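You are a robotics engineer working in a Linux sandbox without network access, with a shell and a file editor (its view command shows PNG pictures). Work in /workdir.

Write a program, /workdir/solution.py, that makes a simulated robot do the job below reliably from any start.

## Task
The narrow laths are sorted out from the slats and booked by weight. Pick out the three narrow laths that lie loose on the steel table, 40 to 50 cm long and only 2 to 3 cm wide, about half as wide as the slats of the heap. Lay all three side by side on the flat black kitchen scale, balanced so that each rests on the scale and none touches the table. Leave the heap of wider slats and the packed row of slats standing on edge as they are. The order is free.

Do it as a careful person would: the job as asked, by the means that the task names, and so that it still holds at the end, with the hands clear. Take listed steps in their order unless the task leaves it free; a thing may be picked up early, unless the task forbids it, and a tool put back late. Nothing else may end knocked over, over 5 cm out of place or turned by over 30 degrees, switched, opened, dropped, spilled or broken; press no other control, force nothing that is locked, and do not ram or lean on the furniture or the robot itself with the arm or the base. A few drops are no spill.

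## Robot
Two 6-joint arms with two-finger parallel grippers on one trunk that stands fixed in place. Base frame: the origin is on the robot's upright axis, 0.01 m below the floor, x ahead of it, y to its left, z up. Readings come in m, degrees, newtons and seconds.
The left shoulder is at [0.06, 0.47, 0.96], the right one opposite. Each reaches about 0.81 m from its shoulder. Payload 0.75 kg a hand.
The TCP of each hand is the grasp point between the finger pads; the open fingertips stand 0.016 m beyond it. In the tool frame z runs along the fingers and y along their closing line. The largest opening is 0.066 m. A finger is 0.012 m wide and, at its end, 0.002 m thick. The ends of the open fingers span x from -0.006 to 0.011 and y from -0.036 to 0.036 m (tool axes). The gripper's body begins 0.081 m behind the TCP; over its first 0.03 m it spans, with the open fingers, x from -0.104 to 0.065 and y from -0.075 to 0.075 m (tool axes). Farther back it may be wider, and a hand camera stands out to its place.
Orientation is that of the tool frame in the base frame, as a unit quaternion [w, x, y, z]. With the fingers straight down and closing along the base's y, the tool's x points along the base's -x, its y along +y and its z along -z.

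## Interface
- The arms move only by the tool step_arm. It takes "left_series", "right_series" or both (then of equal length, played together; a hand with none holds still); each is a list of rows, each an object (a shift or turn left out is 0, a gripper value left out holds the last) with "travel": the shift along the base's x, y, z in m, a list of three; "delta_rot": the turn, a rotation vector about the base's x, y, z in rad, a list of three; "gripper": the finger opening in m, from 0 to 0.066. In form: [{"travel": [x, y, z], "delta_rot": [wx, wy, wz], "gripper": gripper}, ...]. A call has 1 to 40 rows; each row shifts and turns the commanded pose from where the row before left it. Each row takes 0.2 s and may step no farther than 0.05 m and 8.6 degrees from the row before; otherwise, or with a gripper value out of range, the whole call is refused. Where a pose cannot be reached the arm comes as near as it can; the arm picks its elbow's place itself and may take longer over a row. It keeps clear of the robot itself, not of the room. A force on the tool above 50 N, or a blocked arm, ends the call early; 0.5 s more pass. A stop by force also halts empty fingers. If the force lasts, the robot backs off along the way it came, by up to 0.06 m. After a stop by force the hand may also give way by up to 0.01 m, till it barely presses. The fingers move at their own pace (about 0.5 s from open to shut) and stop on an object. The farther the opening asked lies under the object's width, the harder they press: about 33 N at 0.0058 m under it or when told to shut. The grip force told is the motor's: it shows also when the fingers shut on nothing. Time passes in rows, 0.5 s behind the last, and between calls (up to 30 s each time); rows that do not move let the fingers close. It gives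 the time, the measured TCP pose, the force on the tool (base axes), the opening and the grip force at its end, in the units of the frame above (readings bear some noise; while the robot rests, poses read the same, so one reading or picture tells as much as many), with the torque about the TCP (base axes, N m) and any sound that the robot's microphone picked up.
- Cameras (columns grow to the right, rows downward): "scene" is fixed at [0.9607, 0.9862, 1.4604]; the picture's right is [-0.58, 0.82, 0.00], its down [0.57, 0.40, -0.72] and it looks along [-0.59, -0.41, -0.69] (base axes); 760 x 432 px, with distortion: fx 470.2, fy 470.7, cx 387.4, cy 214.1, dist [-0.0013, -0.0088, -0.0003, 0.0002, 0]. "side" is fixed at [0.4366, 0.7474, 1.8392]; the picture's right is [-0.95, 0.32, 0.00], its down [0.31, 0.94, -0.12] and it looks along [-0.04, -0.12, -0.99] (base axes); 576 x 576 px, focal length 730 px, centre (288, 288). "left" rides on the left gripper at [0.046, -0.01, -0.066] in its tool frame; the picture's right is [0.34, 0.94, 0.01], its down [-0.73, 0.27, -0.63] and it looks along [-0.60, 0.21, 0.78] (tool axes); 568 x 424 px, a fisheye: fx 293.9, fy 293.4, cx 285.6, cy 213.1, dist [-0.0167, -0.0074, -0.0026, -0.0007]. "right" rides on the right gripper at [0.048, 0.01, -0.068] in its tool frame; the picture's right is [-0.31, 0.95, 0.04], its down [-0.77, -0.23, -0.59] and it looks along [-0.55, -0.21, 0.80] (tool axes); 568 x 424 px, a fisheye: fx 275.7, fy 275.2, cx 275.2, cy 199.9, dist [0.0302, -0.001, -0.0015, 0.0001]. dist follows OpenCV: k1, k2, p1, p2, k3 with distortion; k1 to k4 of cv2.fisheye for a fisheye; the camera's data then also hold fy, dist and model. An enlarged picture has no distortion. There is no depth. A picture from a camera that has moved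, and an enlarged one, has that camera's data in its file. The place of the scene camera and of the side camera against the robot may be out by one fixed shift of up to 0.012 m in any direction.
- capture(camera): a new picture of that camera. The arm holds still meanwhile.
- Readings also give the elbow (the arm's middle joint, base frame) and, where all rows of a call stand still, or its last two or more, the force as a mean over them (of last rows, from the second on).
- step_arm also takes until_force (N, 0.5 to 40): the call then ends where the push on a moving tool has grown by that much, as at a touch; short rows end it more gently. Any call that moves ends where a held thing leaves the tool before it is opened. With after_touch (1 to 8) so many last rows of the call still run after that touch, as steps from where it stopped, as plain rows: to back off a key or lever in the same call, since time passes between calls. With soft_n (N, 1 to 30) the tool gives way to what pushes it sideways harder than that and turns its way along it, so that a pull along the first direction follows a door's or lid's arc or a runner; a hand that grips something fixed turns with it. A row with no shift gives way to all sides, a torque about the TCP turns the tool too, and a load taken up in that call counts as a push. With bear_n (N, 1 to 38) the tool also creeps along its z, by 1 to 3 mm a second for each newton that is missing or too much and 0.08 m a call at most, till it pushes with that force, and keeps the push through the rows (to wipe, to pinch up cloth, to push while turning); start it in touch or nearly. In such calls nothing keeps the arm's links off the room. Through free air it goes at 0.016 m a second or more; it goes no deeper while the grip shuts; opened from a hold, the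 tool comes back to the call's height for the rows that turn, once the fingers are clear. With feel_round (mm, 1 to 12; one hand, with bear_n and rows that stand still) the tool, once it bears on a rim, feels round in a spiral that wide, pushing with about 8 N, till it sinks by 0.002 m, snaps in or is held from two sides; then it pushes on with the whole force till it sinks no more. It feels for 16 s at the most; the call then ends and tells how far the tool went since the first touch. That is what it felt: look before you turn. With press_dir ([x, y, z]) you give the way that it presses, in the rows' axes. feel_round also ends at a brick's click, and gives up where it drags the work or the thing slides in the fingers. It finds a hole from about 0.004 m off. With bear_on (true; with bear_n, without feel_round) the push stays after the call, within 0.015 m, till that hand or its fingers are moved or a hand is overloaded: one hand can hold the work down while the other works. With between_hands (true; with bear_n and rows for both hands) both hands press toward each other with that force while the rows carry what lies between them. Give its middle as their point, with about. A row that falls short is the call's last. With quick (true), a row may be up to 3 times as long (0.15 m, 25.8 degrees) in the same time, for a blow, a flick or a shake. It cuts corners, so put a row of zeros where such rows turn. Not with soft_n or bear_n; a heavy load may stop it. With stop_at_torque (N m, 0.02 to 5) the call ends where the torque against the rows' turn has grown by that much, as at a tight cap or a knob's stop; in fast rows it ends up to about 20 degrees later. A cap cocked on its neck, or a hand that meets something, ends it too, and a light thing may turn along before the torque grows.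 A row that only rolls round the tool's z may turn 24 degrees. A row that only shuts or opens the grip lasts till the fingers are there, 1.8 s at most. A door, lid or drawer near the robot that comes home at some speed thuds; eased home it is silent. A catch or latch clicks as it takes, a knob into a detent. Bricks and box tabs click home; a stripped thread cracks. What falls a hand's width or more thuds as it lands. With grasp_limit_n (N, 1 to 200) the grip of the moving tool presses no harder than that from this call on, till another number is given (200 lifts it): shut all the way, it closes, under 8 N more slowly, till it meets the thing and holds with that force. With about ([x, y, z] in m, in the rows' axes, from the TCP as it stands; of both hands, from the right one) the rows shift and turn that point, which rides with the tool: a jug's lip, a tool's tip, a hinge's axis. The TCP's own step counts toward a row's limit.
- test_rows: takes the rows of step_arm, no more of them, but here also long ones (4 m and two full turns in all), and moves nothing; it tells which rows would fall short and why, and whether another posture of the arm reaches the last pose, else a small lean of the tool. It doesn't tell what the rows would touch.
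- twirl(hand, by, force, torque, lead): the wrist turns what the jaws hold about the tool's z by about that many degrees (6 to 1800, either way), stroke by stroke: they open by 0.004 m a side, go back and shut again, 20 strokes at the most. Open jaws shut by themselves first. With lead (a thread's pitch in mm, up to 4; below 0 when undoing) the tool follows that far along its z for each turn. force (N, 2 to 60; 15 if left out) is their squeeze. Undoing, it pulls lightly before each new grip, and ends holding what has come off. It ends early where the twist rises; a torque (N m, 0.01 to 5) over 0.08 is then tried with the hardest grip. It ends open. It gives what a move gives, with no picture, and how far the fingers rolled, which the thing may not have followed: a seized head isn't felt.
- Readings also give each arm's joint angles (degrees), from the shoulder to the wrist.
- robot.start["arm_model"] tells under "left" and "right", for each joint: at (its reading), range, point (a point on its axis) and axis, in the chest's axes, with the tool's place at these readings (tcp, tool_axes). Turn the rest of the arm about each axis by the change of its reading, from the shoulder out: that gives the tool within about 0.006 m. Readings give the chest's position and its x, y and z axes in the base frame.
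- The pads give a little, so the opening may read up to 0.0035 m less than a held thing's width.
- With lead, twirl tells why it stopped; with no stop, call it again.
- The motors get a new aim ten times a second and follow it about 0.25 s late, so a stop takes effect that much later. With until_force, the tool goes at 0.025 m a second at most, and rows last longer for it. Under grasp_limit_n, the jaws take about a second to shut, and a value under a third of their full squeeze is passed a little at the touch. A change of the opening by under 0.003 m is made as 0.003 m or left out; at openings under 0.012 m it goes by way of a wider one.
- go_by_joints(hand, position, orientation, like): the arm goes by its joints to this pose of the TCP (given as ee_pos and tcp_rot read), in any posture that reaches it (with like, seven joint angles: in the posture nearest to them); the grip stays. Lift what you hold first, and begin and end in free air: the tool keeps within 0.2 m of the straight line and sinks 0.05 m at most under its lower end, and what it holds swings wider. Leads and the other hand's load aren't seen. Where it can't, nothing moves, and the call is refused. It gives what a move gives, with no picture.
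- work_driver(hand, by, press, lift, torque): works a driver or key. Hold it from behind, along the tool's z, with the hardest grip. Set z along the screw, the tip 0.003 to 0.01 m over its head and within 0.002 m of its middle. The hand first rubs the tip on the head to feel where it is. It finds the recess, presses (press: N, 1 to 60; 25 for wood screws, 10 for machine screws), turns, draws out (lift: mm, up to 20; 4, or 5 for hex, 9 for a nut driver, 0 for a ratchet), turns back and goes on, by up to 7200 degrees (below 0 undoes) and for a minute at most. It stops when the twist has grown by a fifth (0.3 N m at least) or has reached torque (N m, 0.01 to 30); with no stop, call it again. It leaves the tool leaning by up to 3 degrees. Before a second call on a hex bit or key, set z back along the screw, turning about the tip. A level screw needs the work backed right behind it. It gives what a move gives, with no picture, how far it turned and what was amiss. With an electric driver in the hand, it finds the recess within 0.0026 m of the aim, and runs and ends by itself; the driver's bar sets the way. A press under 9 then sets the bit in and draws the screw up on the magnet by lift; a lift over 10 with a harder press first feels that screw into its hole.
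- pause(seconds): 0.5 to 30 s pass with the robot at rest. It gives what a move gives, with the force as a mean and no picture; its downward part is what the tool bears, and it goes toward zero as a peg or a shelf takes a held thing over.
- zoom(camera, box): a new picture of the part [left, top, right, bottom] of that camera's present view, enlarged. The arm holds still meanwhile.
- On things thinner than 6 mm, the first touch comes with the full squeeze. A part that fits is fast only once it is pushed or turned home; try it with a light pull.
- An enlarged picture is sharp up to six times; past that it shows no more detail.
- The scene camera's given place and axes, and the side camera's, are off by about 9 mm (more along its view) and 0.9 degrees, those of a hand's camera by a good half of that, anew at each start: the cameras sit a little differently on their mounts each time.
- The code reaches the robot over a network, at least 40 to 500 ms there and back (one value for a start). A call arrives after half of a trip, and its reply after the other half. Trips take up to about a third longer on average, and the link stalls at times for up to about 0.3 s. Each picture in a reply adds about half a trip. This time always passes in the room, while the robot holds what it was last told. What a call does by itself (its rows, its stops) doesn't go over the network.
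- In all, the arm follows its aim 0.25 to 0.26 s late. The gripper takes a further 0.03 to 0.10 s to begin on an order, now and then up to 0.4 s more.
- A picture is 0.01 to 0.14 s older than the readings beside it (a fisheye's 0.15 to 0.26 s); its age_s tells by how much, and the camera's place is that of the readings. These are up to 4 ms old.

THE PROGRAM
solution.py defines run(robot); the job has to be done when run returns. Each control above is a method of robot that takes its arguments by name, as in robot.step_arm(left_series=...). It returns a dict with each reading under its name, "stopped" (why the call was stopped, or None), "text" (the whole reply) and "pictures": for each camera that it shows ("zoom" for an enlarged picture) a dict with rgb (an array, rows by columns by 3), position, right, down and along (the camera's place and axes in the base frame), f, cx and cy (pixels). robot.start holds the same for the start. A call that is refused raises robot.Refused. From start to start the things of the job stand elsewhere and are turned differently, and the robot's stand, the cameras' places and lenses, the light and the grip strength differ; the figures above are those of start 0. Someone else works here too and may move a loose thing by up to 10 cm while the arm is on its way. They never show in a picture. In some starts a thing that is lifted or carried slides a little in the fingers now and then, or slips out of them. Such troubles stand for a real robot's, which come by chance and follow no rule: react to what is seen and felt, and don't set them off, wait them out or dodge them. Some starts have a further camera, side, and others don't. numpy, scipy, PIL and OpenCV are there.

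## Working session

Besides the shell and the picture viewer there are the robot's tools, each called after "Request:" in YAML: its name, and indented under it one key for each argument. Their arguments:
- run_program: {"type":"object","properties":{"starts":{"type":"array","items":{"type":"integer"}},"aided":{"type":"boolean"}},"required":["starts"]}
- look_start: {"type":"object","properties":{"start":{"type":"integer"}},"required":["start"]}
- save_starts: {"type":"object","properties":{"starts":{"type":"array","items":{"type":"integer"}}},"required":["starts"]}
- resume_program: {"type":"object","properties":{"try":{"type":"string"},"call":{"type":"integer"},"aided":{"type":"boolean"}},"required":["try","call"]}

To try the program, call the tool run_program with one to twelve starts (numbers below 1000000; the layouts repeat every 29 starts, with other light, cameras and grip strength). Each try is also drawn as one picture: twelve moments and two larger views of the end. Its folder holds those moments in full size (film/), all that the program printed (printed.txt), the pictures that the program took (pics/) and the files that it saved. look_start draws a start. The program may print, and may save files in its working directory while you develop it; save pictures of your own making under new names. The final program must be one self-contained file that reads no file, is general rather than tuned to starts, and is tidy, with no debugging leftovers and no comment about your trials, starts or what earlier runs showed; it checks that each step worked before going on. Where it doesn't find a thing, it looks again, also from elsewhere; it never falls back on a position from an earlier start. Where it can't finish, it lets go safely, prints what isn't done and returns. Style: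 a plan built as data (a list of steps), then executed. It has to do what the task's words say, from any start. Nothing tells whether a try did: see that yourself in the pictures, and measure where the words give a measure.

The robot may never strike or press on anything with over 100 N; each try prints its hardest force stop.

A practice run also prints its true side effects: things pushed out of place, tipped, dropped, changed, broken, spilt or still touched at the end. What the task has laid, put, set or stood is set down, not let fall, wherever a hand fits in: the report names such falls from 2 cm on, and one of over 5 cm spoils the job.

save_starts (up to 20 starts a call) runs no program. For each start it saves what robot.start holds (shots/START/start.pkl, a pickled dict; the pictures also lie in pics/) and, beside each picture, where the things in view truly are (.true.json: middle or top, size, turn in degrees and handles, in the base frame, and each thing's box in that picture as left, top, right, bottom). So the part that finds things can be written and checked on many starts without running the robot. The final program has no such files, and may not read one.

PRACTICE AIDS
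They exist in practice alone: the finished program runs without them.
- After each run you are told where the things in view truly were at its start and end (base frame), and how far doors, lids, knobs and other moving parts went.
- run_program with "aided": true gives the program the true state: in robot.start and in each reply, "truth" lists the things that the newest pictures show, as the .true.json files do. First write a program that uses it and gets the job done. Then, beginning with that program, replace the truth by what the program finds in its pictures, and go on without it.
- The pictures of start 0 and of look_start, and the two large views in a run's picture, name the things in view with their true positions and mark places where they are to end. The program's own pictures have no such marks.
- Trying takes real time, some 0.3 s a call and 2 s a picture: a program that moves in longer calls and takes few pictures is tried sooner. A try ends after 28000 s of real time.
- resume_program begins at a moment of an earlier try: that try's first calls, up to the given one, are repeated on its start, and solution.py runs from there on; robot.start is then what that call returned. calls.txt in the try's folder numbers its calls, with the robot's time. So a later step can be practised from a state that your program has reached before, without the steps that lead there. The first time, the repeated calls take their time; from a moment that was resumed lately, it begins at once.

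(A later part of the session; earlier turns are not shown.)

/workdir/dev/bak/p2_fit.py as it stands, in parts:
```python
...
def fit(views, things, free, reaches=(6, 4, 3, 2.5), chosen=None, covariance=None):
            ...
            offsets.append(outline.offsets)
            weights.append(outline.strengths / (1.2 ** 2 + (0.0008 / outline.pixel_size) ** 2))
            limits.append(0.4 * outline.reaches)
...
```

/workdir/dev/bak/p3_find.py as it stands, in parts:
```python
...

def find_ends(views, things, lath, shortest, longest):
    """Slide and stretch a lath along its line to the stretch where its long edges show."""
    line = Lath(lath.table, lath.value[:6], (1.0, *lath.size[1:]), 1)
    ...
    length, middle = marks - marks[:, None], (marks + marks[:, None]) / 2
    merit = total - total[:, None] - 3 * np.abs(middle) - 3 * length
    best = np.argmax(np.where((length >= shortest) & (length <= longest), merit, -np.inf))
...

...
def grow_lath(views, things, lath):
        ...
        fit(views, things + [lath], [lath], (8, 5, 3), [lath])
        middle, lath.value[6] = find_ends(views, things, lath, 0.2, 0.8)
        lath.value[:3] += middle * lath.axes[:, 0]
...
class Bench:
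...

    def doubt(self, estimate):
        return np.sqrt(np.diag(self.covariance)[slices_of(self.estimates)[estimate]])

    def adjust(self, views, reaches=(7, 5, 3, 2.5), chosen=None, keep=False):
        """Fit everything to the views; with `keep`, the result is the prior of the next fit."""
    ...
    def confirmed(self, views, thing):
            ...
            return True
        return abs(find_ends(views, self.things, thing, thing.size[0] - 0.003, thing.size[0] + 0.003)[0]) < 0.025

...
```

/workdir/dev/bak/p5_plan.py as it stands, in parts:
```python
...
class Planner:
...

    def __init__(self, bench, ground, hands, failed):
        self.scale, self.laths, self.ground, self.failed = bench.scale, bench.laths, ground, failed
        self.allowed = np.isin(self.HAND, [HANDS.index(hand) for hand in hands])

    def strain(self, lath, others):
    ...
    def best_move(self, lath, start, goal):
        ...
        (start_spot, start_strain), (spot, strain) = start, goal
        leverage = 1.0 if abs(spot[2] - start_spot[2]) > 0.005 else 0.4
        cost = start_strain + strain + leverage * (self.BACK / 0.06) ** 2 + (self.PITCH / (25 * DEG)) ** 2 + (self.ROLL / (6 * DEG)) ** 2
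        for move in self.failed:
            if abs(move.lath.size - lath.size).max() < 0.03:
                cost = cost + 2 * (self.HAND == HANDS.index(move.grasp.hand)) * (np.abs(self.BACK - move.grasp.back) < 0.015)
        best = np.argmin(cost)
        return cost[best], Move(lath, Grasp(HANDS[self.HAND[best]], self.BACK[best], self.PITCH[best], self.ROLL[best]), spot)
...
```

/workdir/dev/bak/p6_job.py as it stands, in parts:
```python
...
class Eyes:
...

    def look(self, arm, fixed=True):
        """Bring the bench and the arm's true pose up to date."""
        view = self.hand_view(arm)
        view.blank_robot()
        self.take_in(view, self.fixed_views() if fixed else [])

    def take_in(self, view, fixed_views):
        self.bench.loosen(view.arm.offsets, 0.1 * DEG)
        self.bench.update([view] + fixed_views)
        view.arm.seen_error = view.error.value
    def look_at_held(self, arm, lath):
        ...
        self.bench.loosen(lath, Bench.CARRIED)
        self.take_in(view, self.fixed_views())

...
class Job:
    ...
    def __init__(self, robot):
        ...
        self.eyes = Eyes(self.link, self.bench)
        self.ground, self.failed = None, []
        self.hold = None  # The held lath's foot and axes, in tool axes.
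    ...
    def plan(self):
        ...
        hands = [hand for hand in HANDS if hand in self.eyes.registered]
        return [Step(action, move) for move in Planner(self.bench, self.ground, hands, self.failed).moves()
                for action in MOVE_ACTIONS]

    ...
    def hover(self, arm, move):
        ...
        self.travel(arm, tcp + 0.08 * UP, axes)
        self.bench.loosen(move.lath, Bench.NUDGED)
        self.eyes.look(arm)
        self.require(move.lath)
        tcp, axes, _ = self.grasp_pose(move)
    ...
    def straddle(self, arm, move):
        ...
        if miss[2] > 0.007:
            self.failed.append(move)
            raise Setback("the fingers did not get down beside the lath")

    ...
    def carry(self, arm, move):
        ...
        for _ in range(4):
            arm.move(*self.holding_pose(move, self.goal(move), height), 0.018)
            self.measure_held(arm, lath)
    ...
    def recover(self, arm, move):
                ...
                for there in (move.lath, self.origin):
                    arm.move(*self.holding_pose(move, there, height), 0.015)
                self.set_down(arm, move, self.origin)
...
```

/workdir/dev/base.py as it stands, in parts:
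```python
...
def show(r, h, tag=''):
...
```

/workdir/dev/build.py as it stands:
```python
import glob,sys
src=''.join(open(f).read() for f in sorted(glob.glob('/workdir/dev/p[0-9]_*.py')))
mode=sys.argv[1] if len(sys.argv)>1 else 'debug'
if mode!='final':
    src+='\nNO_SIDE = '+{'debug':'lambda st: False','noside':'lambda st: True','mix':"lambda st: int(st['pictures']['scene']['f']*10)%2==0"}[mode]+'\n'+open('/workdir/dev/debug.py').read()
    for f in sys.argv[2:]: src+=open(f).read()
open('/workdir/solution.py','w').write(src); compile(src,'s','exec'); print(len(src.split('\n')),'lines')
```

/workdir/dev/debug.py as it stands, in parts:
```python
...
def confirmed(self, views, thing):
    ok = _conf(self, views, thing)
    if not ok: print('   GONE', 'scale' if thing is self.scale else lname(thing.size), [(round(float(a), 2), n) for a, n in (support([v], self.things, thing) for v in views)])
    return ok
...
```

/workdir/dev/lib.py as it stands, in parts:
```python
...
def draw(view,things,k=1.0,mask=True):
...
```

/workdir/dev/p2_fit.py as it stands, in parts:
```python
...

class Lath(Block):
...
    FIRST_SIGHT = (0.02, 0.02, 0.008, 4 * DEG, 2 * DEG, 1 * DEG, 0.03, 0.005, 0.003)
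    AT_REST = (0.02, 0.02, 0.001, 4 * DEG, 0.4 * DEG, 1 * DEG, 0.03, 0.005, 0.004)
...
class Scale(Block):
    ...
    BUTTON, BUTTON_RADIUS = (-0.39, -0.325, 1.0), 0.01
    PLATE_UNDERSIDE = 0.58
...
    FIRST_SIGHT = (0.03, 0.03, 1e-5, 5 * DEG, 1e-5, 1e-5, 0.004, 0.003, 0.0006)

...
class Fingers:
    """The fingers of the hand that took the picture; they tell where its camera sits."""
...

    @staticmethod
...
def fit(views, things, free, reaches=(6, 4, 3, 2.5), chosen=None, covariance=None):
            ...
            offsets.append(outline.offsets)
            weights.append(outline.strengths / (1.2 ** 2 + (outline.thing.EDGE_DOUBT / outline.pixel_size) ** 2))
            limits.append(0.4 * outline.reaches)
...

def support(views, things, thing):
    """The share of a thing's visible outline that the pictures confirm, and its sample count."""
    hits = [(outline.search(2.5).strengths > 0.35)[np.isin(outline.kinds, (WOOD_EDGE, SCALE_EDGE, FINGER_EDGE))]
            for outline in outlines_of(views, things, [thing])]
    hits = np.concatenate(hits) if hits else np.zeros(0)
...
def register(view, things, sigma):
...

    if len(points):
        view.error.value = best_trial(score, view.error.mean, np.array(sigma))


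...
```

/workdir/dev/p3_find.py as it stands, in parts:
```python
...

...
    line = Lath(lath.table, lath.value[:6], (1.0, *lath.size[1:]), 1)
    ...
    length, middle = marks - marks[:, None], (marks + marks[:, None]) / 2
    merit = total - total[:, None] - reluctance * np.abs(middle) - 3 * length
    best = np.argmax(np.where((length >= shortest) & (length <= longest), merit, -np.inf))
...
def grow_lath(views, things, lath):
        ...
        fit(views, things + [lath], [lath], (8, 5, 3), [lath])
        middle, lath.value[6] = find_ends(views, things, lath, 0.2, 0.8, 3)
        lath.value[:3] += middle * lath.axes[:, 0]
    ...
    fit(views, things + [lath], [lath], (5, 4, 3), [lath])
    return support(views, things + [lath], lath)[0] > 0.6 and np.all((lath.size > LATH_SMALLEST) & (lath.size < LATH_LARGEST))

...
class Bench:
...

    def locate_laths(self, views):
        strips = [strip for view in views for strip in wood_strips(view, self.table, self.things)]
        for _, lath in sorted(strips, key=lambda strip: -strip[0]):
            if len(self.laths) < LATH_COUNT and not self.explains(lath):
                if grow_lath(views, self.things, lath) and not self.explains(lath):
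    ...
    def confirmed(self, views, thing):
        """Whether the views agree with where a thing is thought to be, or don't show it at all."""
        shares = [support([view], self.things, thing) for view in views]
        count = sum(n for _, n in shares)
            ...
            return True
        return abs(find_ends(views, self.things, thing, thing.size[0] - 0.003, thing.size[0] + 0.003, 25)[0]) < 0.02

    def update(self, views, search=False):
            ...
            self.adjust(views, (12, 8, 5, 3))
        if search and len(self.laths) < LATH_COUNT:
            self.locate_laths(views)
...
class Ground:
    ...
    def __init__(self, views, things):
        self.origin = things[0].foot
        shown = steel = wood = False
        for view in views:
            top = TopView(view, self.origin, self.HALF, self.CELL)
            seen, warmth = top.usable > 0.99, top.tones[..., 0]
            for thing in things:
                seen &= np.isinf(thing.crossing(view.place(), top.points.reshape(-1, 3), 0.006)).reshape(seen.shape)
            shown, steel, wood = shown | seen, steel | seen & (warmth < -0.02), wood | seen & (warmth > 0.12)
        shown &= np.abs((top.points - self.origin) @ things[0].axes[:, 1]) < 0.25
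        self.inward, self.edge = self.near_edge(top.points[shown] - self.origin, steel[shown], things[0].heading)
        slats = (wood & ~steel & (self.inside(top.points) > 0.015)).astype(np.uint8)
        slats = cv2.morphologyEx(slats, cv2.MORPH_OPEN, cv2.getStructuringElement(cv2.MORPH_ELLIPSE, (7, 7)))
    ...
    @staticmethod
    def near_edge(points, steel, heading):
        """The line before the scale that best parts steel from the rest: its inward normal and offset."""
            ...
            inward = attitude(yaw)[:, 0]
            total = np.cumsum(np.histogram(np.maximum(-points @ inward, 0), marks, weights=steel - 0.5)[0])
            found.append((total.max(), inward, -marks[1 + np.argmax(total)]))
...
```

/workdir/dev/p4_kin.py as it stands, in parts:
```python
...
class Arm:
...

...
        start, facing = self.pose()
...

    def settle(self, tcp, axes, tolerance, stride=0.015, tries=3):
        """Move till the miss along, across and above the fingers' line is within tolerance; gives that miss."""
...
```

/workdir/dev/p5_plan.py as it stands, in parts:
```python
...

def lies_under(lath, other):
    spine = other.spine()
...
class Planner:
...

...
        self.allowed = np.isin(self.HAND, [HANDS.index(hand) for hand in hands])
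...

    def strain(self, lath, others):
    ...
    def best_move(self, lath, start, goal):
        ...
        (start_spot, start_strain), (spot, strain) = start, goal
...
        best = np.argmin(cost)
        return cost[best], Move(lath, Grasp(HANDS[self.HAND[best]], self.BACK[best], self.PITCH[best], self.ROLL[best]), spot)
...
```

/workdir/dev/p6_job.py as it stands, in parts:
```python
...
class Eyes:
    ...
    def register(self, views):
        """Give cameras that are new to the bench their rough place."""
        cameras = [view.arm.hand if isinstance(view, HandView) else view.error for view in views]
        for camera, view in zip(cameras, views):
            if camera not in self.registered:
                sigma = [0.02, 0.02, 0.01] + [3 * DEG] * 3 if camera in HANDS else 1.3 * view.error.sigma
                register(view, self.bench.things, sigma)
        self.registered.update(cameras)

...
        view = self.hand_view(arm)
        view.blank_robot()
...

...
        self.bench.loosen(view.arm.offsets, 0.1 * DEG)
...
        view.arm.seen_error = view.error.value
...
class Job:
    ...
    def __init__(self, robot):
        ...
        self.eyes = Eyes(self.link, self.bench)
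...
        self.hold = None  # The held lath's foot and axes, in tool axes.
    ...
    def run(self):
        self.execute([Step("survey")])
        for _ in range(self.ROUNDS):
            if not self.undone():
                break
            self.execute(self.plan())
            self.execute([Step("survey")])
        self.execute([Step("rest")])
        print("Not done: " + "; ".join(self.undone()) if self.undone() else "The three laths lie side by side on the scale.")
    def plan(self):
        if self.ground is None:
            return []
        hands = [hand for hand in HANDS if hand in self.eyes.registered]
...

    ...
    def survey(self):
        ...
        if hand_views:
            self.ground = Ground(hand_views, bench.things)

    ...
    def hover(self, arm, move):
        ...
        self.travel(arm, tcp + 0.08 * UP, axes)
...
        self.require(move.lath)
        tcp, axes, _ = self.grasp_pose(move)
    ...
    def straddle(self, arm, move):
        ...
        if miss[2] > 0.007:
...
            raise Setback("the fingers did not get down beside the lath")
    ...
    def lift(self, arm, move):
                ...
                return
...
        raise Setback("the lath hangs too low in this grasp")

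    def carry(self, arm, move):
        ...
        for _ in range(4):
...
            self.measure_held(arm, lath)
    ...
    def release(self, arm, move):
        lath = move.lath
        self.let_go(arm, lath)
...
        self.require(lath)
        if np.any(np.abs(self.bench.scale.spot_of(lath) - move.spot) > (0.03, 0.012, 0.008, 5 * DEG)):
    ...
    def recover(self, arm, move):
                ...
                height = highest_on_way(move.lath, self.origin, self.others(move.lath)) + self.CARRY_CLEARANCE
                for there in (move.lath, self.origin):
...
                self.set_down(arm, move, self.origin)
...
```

```bash
cd /workdir/dev; mkdir -p bak; cp p[0-9]_*.py bak/; cat > ed.py <<'E'
def sub(f,a,b,n=1):
    f='/workdir/dev/'+f; s=open(f).read()
    assert s.count(a)==n,(f,a,s.count(a)); open(f,'w').write(s.replace(a,b))
E
cat > e1.py <<'E'
from ed import sub
# 1: end check with a pull toward the present place, always with fixed views
sub('p3_find.py','''def find_ends(views, things, lath, shortest, longest):
    """Slide and stretch a lath along its line to the stretch where its long edges show."""''','''def find_ends(views, things, lath, shortest, longest, reluctance):
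    """Slide and stretch a lath along its line to where its long edges show; gives the slide and the length."""''')
sub('p3_find.py','- 3 * np.abs(middle) - 3 * length','- reluctance * np.abs(middle) - 3 * length')
sub('p3_find.py','find_ends(views, things, lath, 0.2, 0.8)','find_ends(views, things, lath, 0.2, 0.8, 3)')
sub('p3_find.py','thing.size[0] + 0.003)[0]) < 0.025','thing.size[0] + 0.003, 25)[0]) < 0.02')
sub('p3_find.py','''    def doubt(self, estimate):
        return np.sqrt(np.diag(self.covariance)[slices_of(self.estimates)[estimate]])

''','')
sub('p6_job.py','''    def look(self, arm, fixed=True):
        """Bring the bench and the arm's true pose up to date."""
        view = self.hand_view(arm)
        view.blank_robot()
        self.take_in(view, self.fixed_views() if fixed else [])

    def take_in(self, view, fixed_views):
        self.bench.loosen(view.arm.offsets, 0.1 * DEG)
        self.bench.update([view] + fixed_views)''','''    def look(self, arm, nudged):
        """Bring the bench and the arm's true pose up to date; the `nudged` things may have shifted a little."""
        view = self.hand_view(arm)
        view.blank_robot()
        for thing in nudged:
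            self.bench.loosen(thing, Bench.NUDGED)
        self.take_in(view)

    def take_in(self, view):
        self.bench.loosen(view.arm.offsets, 0.1 * DEG)
        self.bench.update([view] + self.fixed_views())''')
sub('p6_job.py','self.take_in(view, self.fixed_views())','self.take_in(view)')
sub('p6_job.py','''        self.bench.loosen(move.lath, Bench.NUDGED)
        self.eyes.look(arm)
''','''        self.eyes.look(arm, [move.lath])
''')
sub('p6_job.py','''        self.bench.loosen(move.lath, Bench.NUDGED)
        self.eyes.look(arm, fixed=False)
''','''        self.eyes.look(arm, [move.lath])
''')
sub('p6_job.py','''        self.let_go(arm, lath)
        self.eyes.look(arm)
''','''        self.let_go(arm, lath)
        self.eyes.look(arm, [other for other in self.bench.laths if other.distance(lath.spine()).min() < 0.045])
''')
# 3: carrying in legs
sub('p4_kin.py','''    def settle(self''','''    def glide(self, tcp, axes):
        """Move level in short legs, so that the height is put right on the way."""
        start, facing = self.pose()
        shift, twist = (tcp - start) * (1, 1, 0), rotvec_of(axes @ facing.T)
        legs = int(max(np.linalg.norm(shift), 0.25 * np.linalg.norm(twist)) / 0.04) + 1
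        for part in np.arange(1, legs + 1) / legs:
            self.move(tcp - (1 - part) * shift, turn(part * twist) @ facing, 0.018)

    def settle(self''')
sub('p6_job.py','arm.move(*self.holding_pose(move, self.goal(move), height), 0.018)','arm.glide(*self.holding_pose(move, self.goal(move), height))')
sub('p6_job.py','arm.move(*self.holding_pose(move, there, height), 0.015)','arm.glide(*self.holding_pose(move, there, height))')
# 4: model error per thing
sub('p2_fit.py','(0.0008 / outline.pixel_size)','(outline.thing.EDGE_DOUBT / outline.pixel_size)')
sub('p2_fit.py','''class Lath(Block):
''','''class Lath(Block):
    EDGE_DOUBT = 0.0008
''')
sub('p2_fit.py','''    PLATE_UNDERSIDE = 0.58
''','''    PLATE_UNDERSIDE = 0.58
    EDGE_DOUBT = 0.002
''')
sub('p2_fit.py','''they tell where its camera sits."""
''','''they tell where its camera sits."""
    EDGE_DOUBT = 0.0008
''')
# 2: droop
sub('p5_plan.py','''        leverage = 1.0 if abs(spot[2] - start_spot[2]) > 0.005 else 0.4
        cost = start_strain + strain + leverage * (self.BACK / 0.06) ** 2 + (self.PITCH / (25 * DEG)) ** 2 + (self.ROLL / (6 * DEG)) ** 2
        for move in self.failed:
            if abs(move.lath.size - lath.size).max() < 0.03:
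                cost = cost + 2 * (self.HAND == HANDS.index(move.grasp.hand)) * (np.abs(self.BACK - move.grasp.back) < 0.015)
        best''','''        stays_on_table = max(spot[2], start_spot[2]) < 0.005
        cost = start_strain + strain + self.dislike + (0 if stays_on_table else self.leverage)
        best''')
sub('p5_plan.py','''    def __init__(self, bench, ground, hands, failed):
        self.scale, self.laths, self.ground, self.failed = bench.scale, bench.laths, ground, failed
        self.allowed = np.isin(self.HAND, [HANDS.index(hand) for hand in hands])
''','''    def __init__(self, bench, ground, hands, failed, safe_lever):
        """`failed` lists grasps that did not work; held farther than `safe_lever` from its middle, a lath may droop."""
        self.scale, self.laths, self.ground = bench.scale, bench.laths, ground
        self.allowed = np.isin(self.HAND, [HANDS.index(hand) for hand in hands])
        self.leverage = (self.BACK / 0.075) ** 2 + (np.maximum(np.abs(self.BACK) - safe_lever, 0) / 0.015) ** 2
        self.dislike = (self.BACK / 0.095) ** 2 + (self.PITCH / (25 * DEG)) ** 2 + (self.ROLL / (6 * DEG)) ** 2
        for grasp in failed:
            self.dislike += 2 * (self.HAND == HANDS.index(grasp.hand)) * (np.abs(self.BACK - grasp.back) < 0.015)
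''')
sub('p6_job.py','''        self.failed.append(move)
        raise Setback("the lath hangs too low''','''        self.safe_lever = min(self.safe_lever, abs(move.grasp.back) - 0.02) - 0.02
        raise Setback("the lath hangs too low''')
sub('p6_job.py','self.failed.append(move)','self.failed.append(move.grasp)',3)
sub('p6_job.py','self.ground, self.failed = None, []','self.ground, self.failed, self.safe_lever = None, [], 0.08')
sub('p6_job.py','''        return [Step(action, move) for move in Planner(self.bench, self.ground, hands, self.failed).moves()
                for action in MOVE_ACTIONS]''','''        planner = Planner(self.bench, self.ground, hands, self.failed, self.safe_lever)
        return [Step(action, move) for move in planner.moves() for action in MOVE_ACTIONS]''')
# 5
sub('p6_job.py','''        for _ in range(self.ROUNDS):
            self.execute([Step("survey")])
            if not self.undone():
                break
            self.execute(self.plan())
''','''        self.execute([Step("survey")])
        for _ in range(self.ROUNDS):
            if not self.undone():
                break
            self.execute(self.plan())
            self.execute([Step("survey")])
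''')
E
python e1.py; sed -i 's/HANDS,\[\])/HANDS,[],0.08)/' t16.py; python t16.py
```

```text
 0 e-0.20 0.8s A l d0.00 p 0 r  0 0 67 18 0 | B l d0.00 p 0 r  0 -20 27 18 0 | C l d0.01 p 5 r  0 -60 -16 18 0
 1 e-0.20 0.8s A l d0.01 p 5 r  0 -20 67 18 0 | B l d0.05 p30 r -2 -10 27 18 0 | C l d0.08 p35 r -7 -60 -16 18 0
 2 e-0.19 0.8s A l d0.02 p10 r  0 -20 67 18 0 | B l d0.07 p35 r -2 0 27 18 0 | C r d0.05 p15 r  0 -125 -130 0 -8 | C l d0.03 p30 r -2 -30 -16 18 0
 3 e-0.20 0.7s A l d0.00 p 0 r  0 -40 67 18 0 | B l d0.00 p 0 r  0 -10 27 18 0 | C l d0.00 p15 r  0 -60 -16 18 0
 4 e-0.21 0.7s A l d0.00 p 0 r  0 -40 67 18 0 | B l d0.00 p 0 r  0 -10 27 18 0 | C l d0.00 p15 r  0 -60 -16 18 0
 5 e-0.20 0.8s A l d0.03 p25 r -2 -10 67 18 0 | B r d0.08 p35 r 10 -60 27 18 0 | C r d0.06 p35 r  2 -60 -16 18 0
 6 e-0.20 0.9s A l d0.03 p20 r  0 -10 67 18 0 | B r d0.05 p15 r  0 -99 -122 0 1 | B l d0.08 p35 r -5 0 27 18 0 | C r d0.08 p35 r  7 -30 -16 18 0
 7 e-0.19 0.9s A l d0.04 p25 r  0 -20 67 18 0 | B r d0.04 p10 r  0 -93 -123 0 0 | B l d0.08 p35 r -5 -20 27 18 0 | C r d0.07 p35 r  7 -60 -16 18 0
 8 e-0.20 0.8s A l d0.01 p10 r  0 -10 67 18 0 | B l d0.05 p30 r -2 0 27 18 0 | C l d0.08 p35 r -5 -50 -16 18 0
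 9 e-0.19 0.9s A l d0.04 p20 r  0 -10 67 18 0 | B r d0.10 p25 r  0 -96 -127 0 -1 | B l d0.06 p35 r -2 -20 27 18 0 | C r d0.06 p20 r  2 -88 -142 0 -6 | C l d0.07 p35 r -2 -60 -16 18 0
10 e-0.23 0.3s A l d0.04 p20 r -2 -30 67 18 0 | B r d0.07 p35 r  5 -30 27 18 0 | C r d0.04 p35 r  2 -10 -16 18 0
11 e-0.19 0.9s A l d0.03 p20 r  0 -10 67 18 0 | B r d0.08 p20 r  2 -97 -119 0 -1 | B l d0.06 p35 r -2 -10 27 18 0 | C r d0.04 p15 r  2 -96 -140 0 -8 | C l d0.06 p35 r -2 -60 -16 18 0
12 e-0.24 0.8s A l d0.04 p30 r -2 -20 67 18 0 | B r d0.06 p30 r  2 -20 27 18 0
13 e-0.20 0.8s A l d0.02 p15 r  0 -20 67 18 0 | B r d0.09 p20 r  0 -116 -119 0 -5 | B l d0.08 p35 r -7 -10 27 18 0 | C r d0.08 p35 r  5 -60 -16 18 0
14 e-0.19 0.9s A l d0.03 p20 r -2 -10 67 18 0 | B r d0.08 p20 r  2 -104 -125 0 2 | B l d0.08 p35 r -7 -10 27 18 0 | C r d0.06 p15 r  2 -95 -142 0 -13 | C l d0.07 p35 r -2 -60 -16 18 0
15 e-0.32 1.1s A l d0.02 p20 r  0 -10 67 18 0 | B r d0.10 p25 r  2 -138 -113 0 -4 | B l d0.07 p35 r -7 0 27 18 0 | C r d0.07 p15 r  0 -176 -116 0 -14 | C l d0.04 p35 r -5 -20 -16 18 0
16 e-0.21 0.9s A l d0.03 p15 r  0 -20 67 18 0 | B r d0.06 p15 r  0 -107 -128 0 3 | B l d0.05 p30 r -2 -20 27 18 0 | C r d0.04 p10 r  0 -100 -134 0 -3 | C l d0.06 p25 r -2 -50 -16 18 0
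17 e-0.20 0.9s A l d0.03 p20 r  0 -10 67 18 0 | B r d0.08 p35 r 10 -50 27 18 0 | C r d0.06 p35 r  2 -60 -16 18 0
18 e-0.26 1.5s B r d0.08 p20 r  2 -166 -119 0 -5 | B l d0.05 p30 r -5 0 23 18 2 | C r d0.08 p35 r  7 -60 -20 18 2
19 e-0.20 0.7s A r d0.03 p20 r  2 -10 67 18 0 | B r d0.00 p 0 r  0 -20 27 18 0 | C r d0.01 p 5 r  0 -50 -16 18 0
20 e-0.20 0.8s A l d0.02 p20 r  0 -20 67 18 0 | B r d0.09 p25 r  0 -129 -118 0 -2 | B l d0.08 p35 r -7 -20 27 18 0 | C r d0.08 p35 r  7 -60 -16 18 0
21 e-0.20 0.9s A l d0.03 p15 r -2 -50 67 18 0 | B r d0.09 p35 r  5 -60 27 18 0 | C r d0.07 p35 r  2 -60 -16 18 0
22 e-0.22 0.9s A l d0.04 p25 r  0 -20 67 18 0 | B r d0.06 p15 r  0 -109 -137 0 3 | B l d0.08 p35 r -5 0 27 18 0 | C r d0.03 p10 r  0 -95 -141 0 -3 | C l d0.07 p35 r -5 0 -16 18 0
23 e-0.21 0.8s A l d0.01 p10 r  0 -10 67 18 0 | B l d0.05 p35 r -2 0 27 18 0 | C l d0.08 p35 r -7 -60 -16 18 0
24 e-0.20 0.9s A l d0.01 p 5 r  0 -50 67 18 0 | B r d0.09 p25 r  2 -145 -117 0 -10 | B l d0.05 p30 r -5 -30 27 18 0 | C r d0.09 p35 r  7 -60 -16 18 0
25 e-0.21 0.7s A l d0.00 p 0 r  0 -20 67 18 0 | B l d0.01 p15 r  0 -40 27 18 0 | C l d0.00 p20 r  0 -60 -16 18 0
26 e-0.20 0.9s A l d0.05 p25 r -2 -20 67 18 0 | B r d0.09 p35 r  5 -60 27 18 0 | C r d0.07 p35 r  2 -60 -16 18 0
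27 e-0.25 0.8s A l d0.03 p25 r -2 -30 67 18 0 | B r d0.08 p35 r  5 -50 27 18 0
28 e-0.21 1.0s A l d0.02 p20 r  0 -20 67 18 0 | B r d0.04 p15 r  0 -136 -127 0 0 | B l d0.06 p35 r -5 -30 27 18 0 | C r d0.07 p35 r  5 -60 -16 18 0
```

```bash
cd /workdir/dev; cat > t22.py <<'E'
from replay import *
import io,contextlib
class Stop(BaseException): pass
def stop(self): raise End()
Job.plan=stop
ims=[];lab=[]
for run in sys.argv[1:]:
    GROUNDS.clear()
    with contextlib.redirect_stdout(io.StringIO()): play(run)
    g,views,things=GROUNDS[0]
    acc=np.zeros((241,241,3));n=np.zeros((241,241,1))+1e-6
    for v in views:
        top=TopView(v,g.origin,g.HALF,g.CELL); u=(top.usable>0.99)[...,None]; acc+=u*sample(v.rgb,top.pixels); n+=u
    im=(acc/n).astype('uint8'); im=cv2.resize(im,None,fx=2,fy=2)
    m=cv2.resize((g.room_map==0).astype('uint8'),None,fx=2,fy=2,interpolation=0)
    cv2.drawContours(im,cv2.findContours(m,cv2.RETR_LIST,cv2.CHAIN_APPROX_NONE)[0],-1,(255,0,0),1)
    e=cv2.resize(g.inside(top.points),None,fx=2,fy=2); im[np.abs(e)<0.0015]=(0,255,0)
    ims.append(np.ascontiguousarray(im[::-1,::-1])); lab.append('%s %d %.2f'%(run[4:],len(views),g.edge))
sheet(ims,3 if len(ims)<7 else 4,482 if len(ims)<7 else 380,labels=lab)
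E
python t22.py 007_start{0,1,15,19,20,22}
```

```text
(no output)
```

View /workdir/dev/v.png

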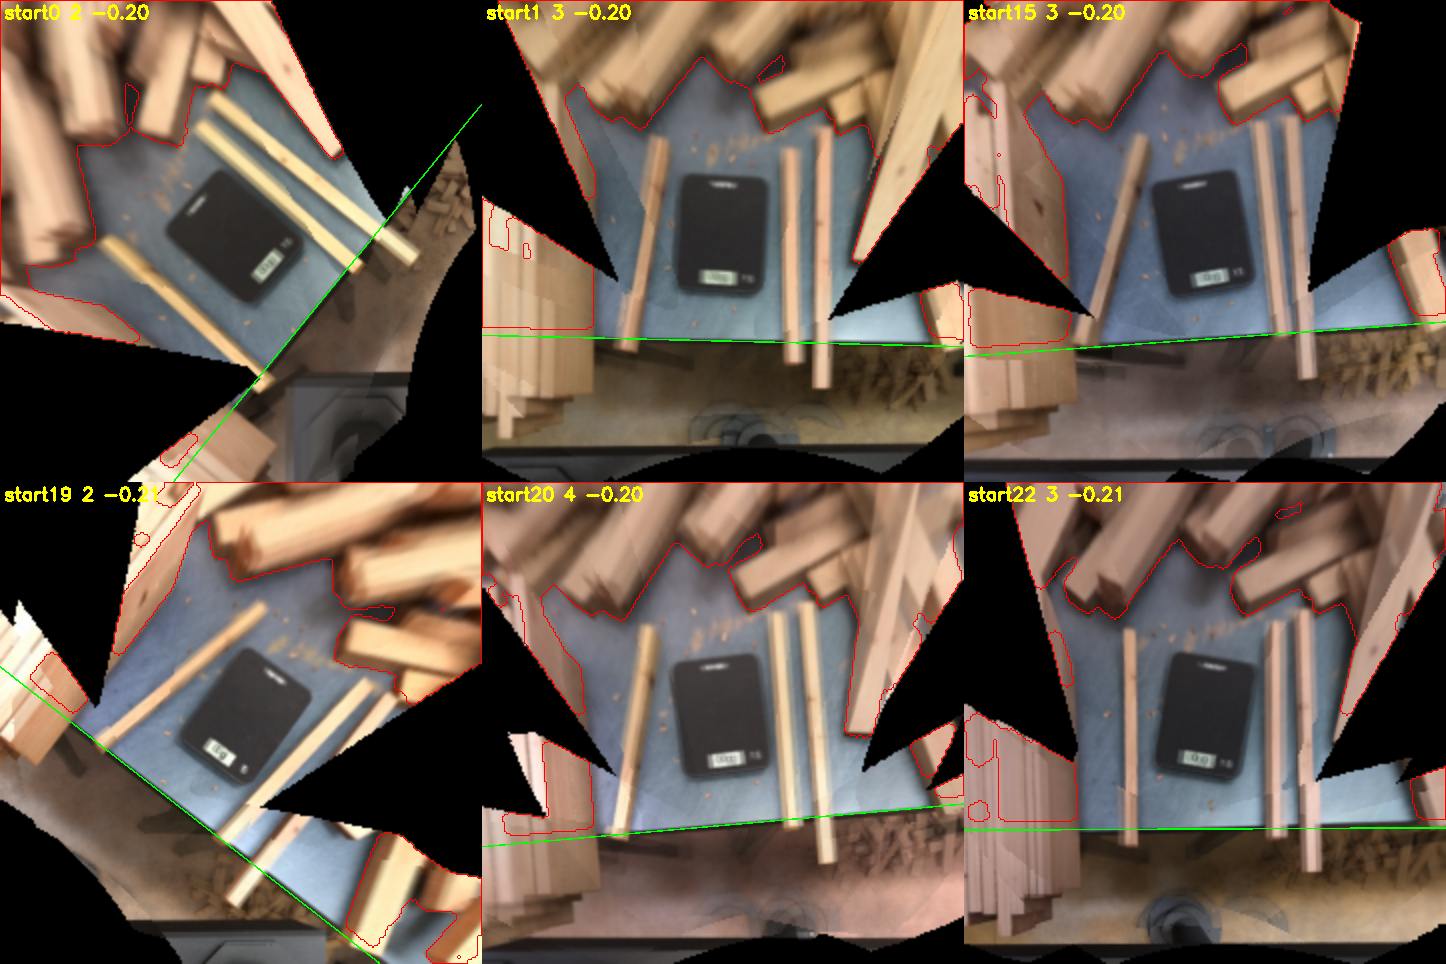

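```bash
cd /workdir/dev; cat > e2.py <<'E'
from ed import sub
sub('p6_job.py','self.ground = Ground(hand_views, bench.things)','self.ground = Ground(views, bench.things)')
sub('p5_plan.py','''def lies_under(''','''def way_between(start, goal, ground):
    """The places that a lath passes: it is first drawn back as far as its far end needs to clear the slats."""
    def drawn_back(lath, back):
        return placed(lath, lath.value[:4] - back * np.append(attitude(lath.yaw)[:, 0], 0))

    def cost(back):
        tips = np.linspace(drawn_back(start, back).spine(2)[1], drawn_back(goal, back).spine(2)[1], 30)
        return max(0.05 - ground.room(tips).min(), 0) + 0.3 * back

    back = min((0, 0.015, 0.03, 0.045, 0.06), key=cost)
    if back == 0 or np.abs(start.spine(2) - goal.spine(2))[:, :2].max() < 0.02:
        return [goal]
    return [drawn_back(start, back), drawn_back(goal, back), goal]


def lies_under(''')
sub('p6_job.py','''            arm.glide(*self.holding_pose(move, self.goal(move), height))
''','''            for there in way_between(lath, self.goal(move), self.ground):
                arm.glide(*self.holding_pose(move, there, height))
''')
sub('p6_job.py','for there in (move.lath, self.origin):','for there in [move.lath] + way_between(move.lath, self.origin, self.ground):')
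E
python e2.py; python t22.py 007_start{0,1,15,19,20,22}; python build.py debug
```

```text
1628 lines
```

View /workdir/dev/v.png

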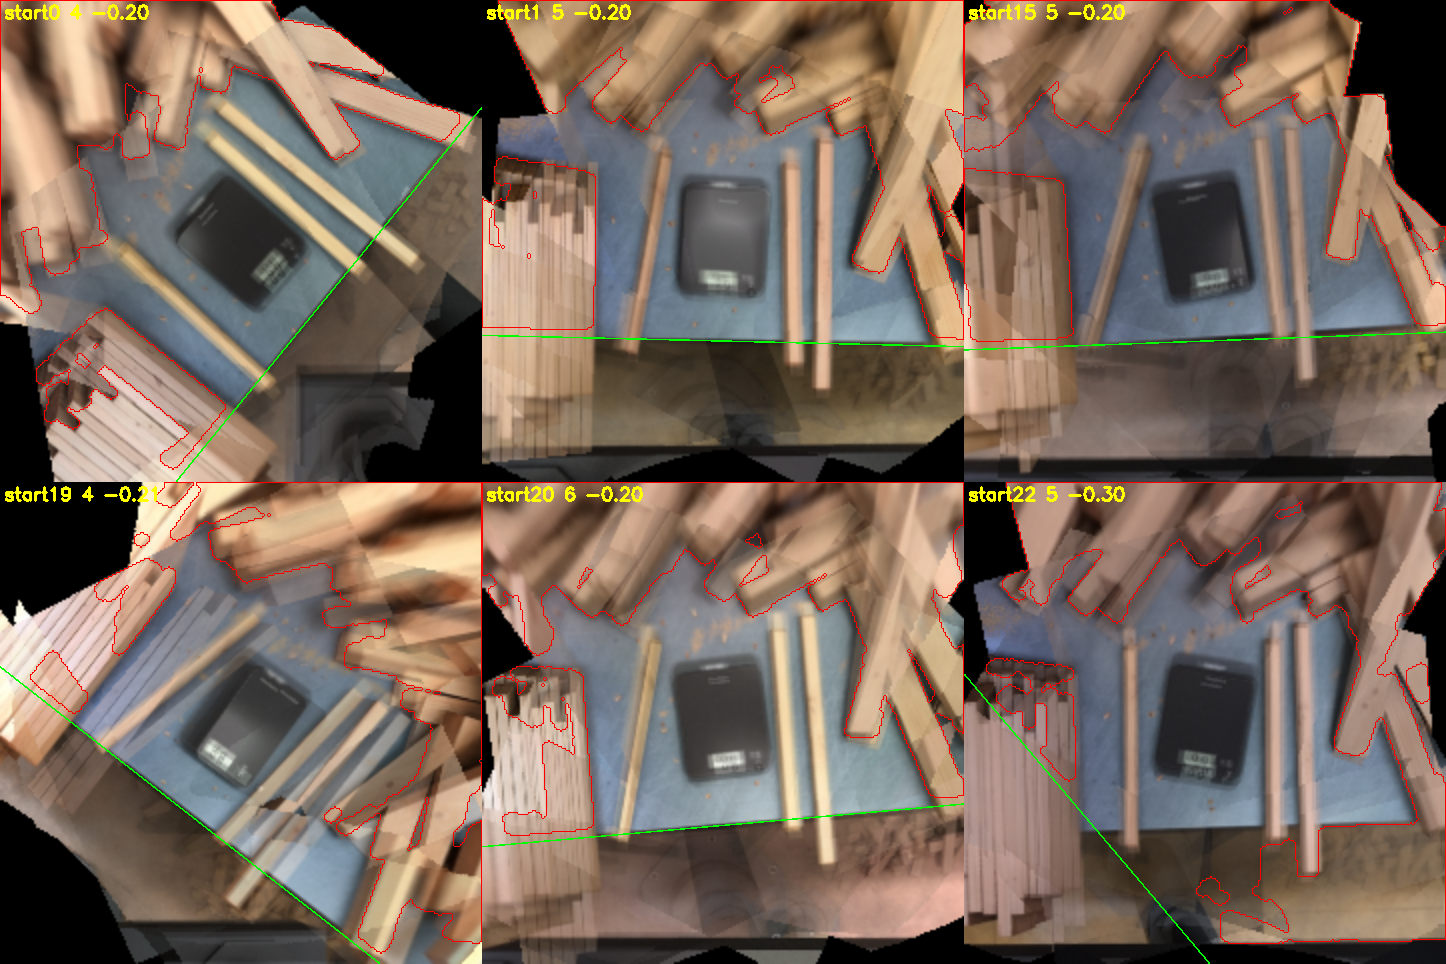

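```bash
cd /workdir/dev; cat > t23.py <<'E'
from replay import *
import io,contextlib
def stop(self): raise End()
Job.plan=stop
ims=[];lab=[]
for run in sys.argv[1:]:
    GROUNDS.clear()
    with contextlib.redirect_stdout(io.StringIO()): play(run)
    g,views,things=GROUNDS[0]
    for v in views:
        top=TopView(v,g.origin,g.HALF,g.CELL); d=things[0].distance(top.points); ring=(d>0.015)&(d<0.06)&(top.usable>.99)
        print(run,type(v).__name__,(v.whole_error()*([1000]*3+[1/DEG]*3)).round(1),np.percentile(top.tones[ring][:,0],[10,30,50]).round(2),np.median(top.tones[ring][:,1]).round(1),'scale',np.median(top.tones[d<-0.02],axis=0).round(2))
        if not isinstance(v,HandView): ims.append(draw(v,things)); lab.append(run)
sheet(ims,2,640,labels=lab)
E
python t23.py 007_start{19,22}
```

```text
007_start19 HandView [ 3.7  2.7 -1.  -1.2 -2.7  5.7] [-0.12 -0.11 -0.07] 5.0 scale [0.03 4.18]
007_start19 HandView [ 5.6 -0.1 -2.2 -1.3 -2.3  6. ] [-0.11 -0.1  -0.06] 5.0 scale [0.02 4.21]
007_start19 View [-6.   1.3 -2.1 -1.1  0.4 -0.4] [-0.15 -0.14 -0.12] 4.8 scale [-0.01  4.88]
007_start19 View [-1.3  0.4  4.7 -0.1 -0.1 -0.2] [-0.16 -0.14 -0.12] 4.8 scale [-0.    3.93]
007_start22 HandView [ 5.4  4.5 -1.6  1.9 -1.9  1.7] [-0.11 -0.1  -0.08] 4.8 scale [-0.01  3.94]
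007_start22 HandView [ 5.   3.8 -4.6  2.3 -1.1  1.4] [-0.11 -0.1  -0.08] 4.8 scale [-0.01  3.9 ]
007_start22 HandView [ 3.9  3.1  0.7  0.6 -0.3 -2.3] [-0.12 -0.12 -0.09] 4.8 scale [-0.02  3.85]
007_start22 View [-1.2 -5.  -3.2 -0.1 -0.4  0.4] [-0.13 -0.12 -0.11] 4.8 scale [-0.05  3.81]
007_start22 View [-2.1  4.3  3.5 -0.3  0.1 -0. ] [-0.14 -0.13 -0.12] 4.9 scale [-0.05  3.81]
```

View /workdir/dev/v.png

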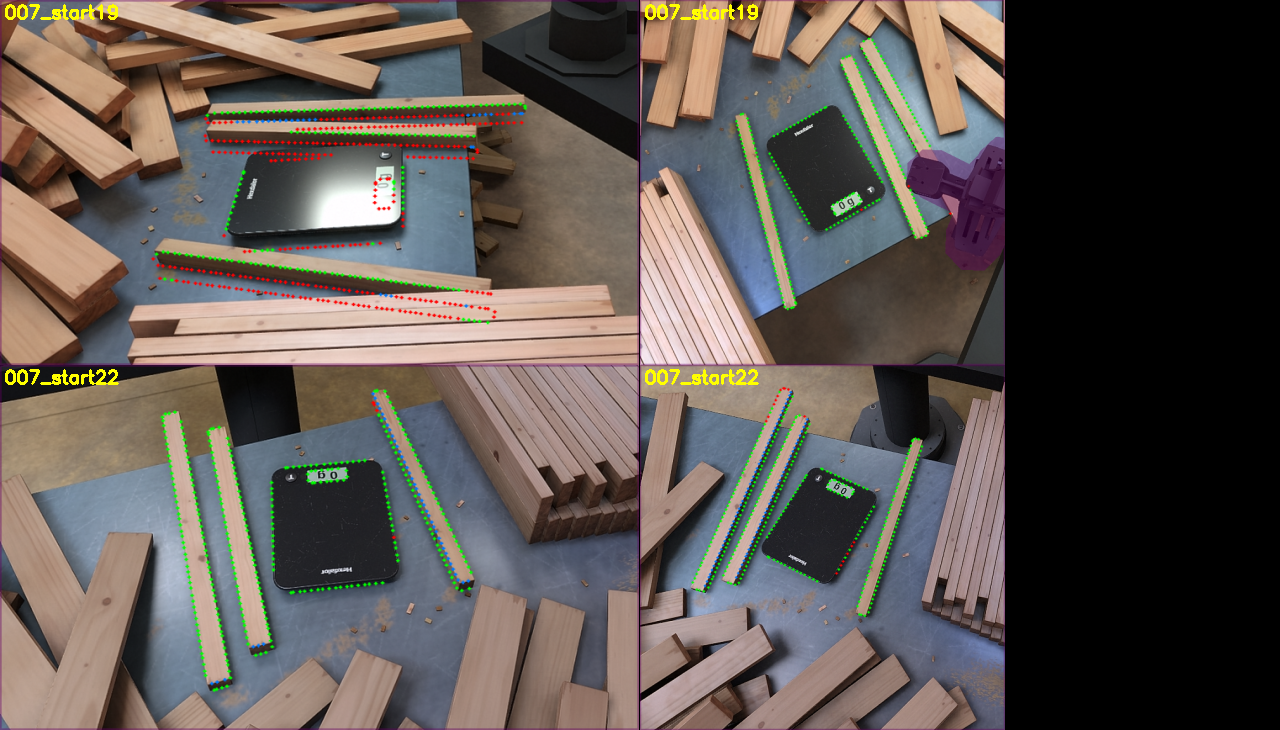

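```bash
cd /workdir/dev; cat > e3.py <<'E'
from ed import sub
sub('p2_fit.py','''def support(views, things, thing):
    """The share of a thing's visible outline that the pictures confirm, and its sample count."""''','''def support(views, things, chosen=None):
    """The share of the chosen things' visible outline that the pictures confirm, and its sample count."""''')
sub('p2_fit.py','for outline in outlines_of(views, things, [thing])]','for outline in outlines_of(views, things, chosen)]')
sub('p3_find.py','support(views, things + [lath], lath)','support(views, things + [lath], [lath])')
sub('p3_find.py','support([view], self.things, thing)','support([view], self.things, [thing])')
sub('debug.py','support([v], self.things, thing)','support([v], self.things, [thing])')
sub('p2_fit.py','''    if len(points):
        view.error.value = best_trial(score, view.error.mean, np.array(sigma))
''','''    error, share = view.error.value.copy(), support([view], things)[0]
    if len(points) and share < 0.8:
        view.error.value = best_trial(score, view.error.mean, np.array(sigma))
        fit([view], things, [view.error], covariance=np.diag(np.square(sigma)))
        if support([view], things)[0] < share:
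            view.error.value = error
''')
sub('p6_job.py','''        """Give cameras that are new to the bench their rough place."""
        cameras = [view.arm.hand if isinstance(view, HandView) else view.error for view in views]
        for camera, view in zip(cameras, views):
            if camera not in self.registered:
                sigma = [0.02, 0.02, 0.01] + [3 * DEG] * 3 if camera in HANDS else 1.3 * view.error.sigma
                register(view, self.bench.things, sigma)
        self.registered.update(cameras)
''','''        """Place the cameras that are new to the bench: first by the scale, then by the laths too."""
        bench = self.bench
        cameras = [view.arm.hand if isinstance(view, HandView) else view.error for view in views]
        fresh = [(view, [0.02, 0.02, 0.01] + [3 * DEG] * 3 if camera in HANDS else 1.3 * view.error.sigma)
                 for camera, view in zip(cameras, views) if camera not in self.registered]
        for _ in range(2 if fresh else 0):
            for view, sigma in fresh:
                register(view, bench.things, sigma)
            bench.adjust(views)
            bench.find_display(views)
            bench.locate_laths(views)
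        self.registered.update(cameras)
''')
sub('p6_job.py','''            if self.ground is None:
                bench.adjust(views)
                bench.find_display(views)
''','')
sub('p3_find.py','''    def locate_laths(self, views):
''','''    def locate_laths(self, views):
        if len(self.laths) == LATH_COUNT:
            return
''')
sub('p3_find.py','if search and len(self.laths) < LATH_COUNT:','if search:')
sub('p3_find.py','''        shown = steel = wood = False
        for view in views:
            top = TopView(view, self.origin, self.HALF, self.CELL)
            seen, warmth = top.usable > 0.99, top.tones[..., 0]
            for thing in things:
                seen &= np.isinf(thing.crossing(view.place(), top.points.reshape(-1, 3), 0.006)).reshape(seen.shape)
            shown, steel, wood = shown | seen, steel | seen & (warmth < -0.02), wood | seen & (warmth > 0.12)
        shown &= np.abs((top.points - self.origin) @ things[0].axes[:, 1]) < 0.25
        self.inward, self.edge = self.near_edge(top.points[shown] - self.origin, steel[shown], things[0].heading)
''','''        votes, steel, wood = 0, False, False
        for view in views:
            top = TopView(view, self.origin, self.HALF, self.CELL)
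            seen, warmth, lightness = top.usable > 0.99, top.tones[..., 0], top.tones[..., 1]
            for thing in things:
                seen &= np.isinf(thing.crossing(view.place(), top.points.reshape(-1, 3), 0.006)).reshape(seen.shape)
            bare = seen & (warmth < -0.02) & (lightness > 4)
            votes, steel, wood = votes + bare - 0.5 * seen, steel | bare, wood | seen & (warmth > 0.12)
        near = np.abs((top.points - self.origin) @ things[0].axes[:, 1]) < 0.25
        self.inward, self.edge = self.near_edge(top.points[near] - self.origin, votes[near], things[0].heading)
''')
sub('p3_find.py','def near_edge(points, steel, heading):','def near_edge(points, votes, heading):')
sub('p3_find.py','weights=steel - 0.5','weights=votes')
E
python e3.py; python t22.py 007_start{0,1,15,19,20,22}; python build.py debug; python - <<'E'
import cv2
im=cv2.imread('/workdir/dev/v.png'); cv2.imwrite('/workdir/dev/v.png',cv2.resize(im,None,fx=.65,fy=.65,interpolation=cv2.INTER_AREA))
E
```

```text
1637 lines
```

View /workdir/dev/v.png

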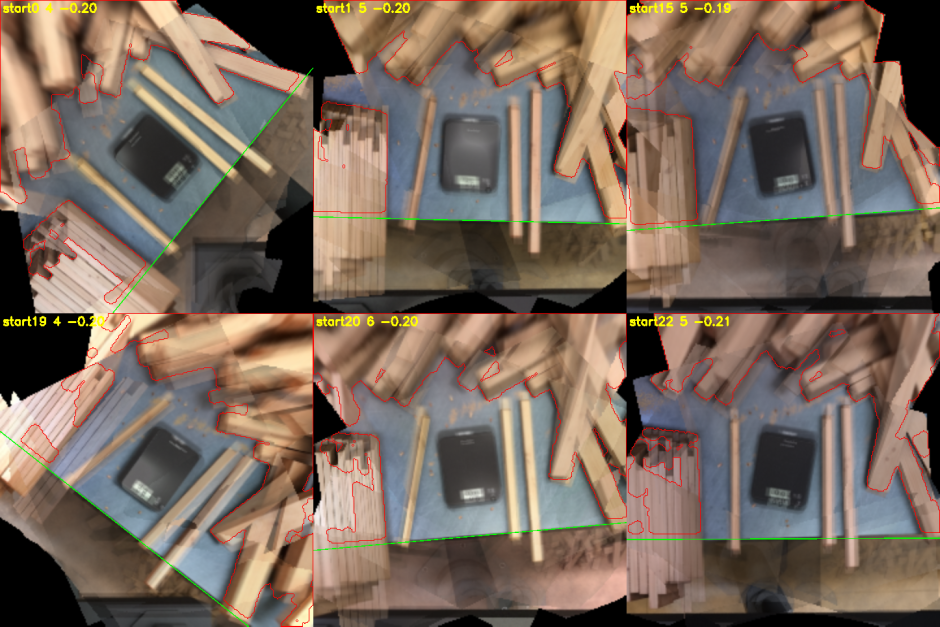

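```bash
cd /workdir/dev; python build.py mix
```

```text
1637 lines
```

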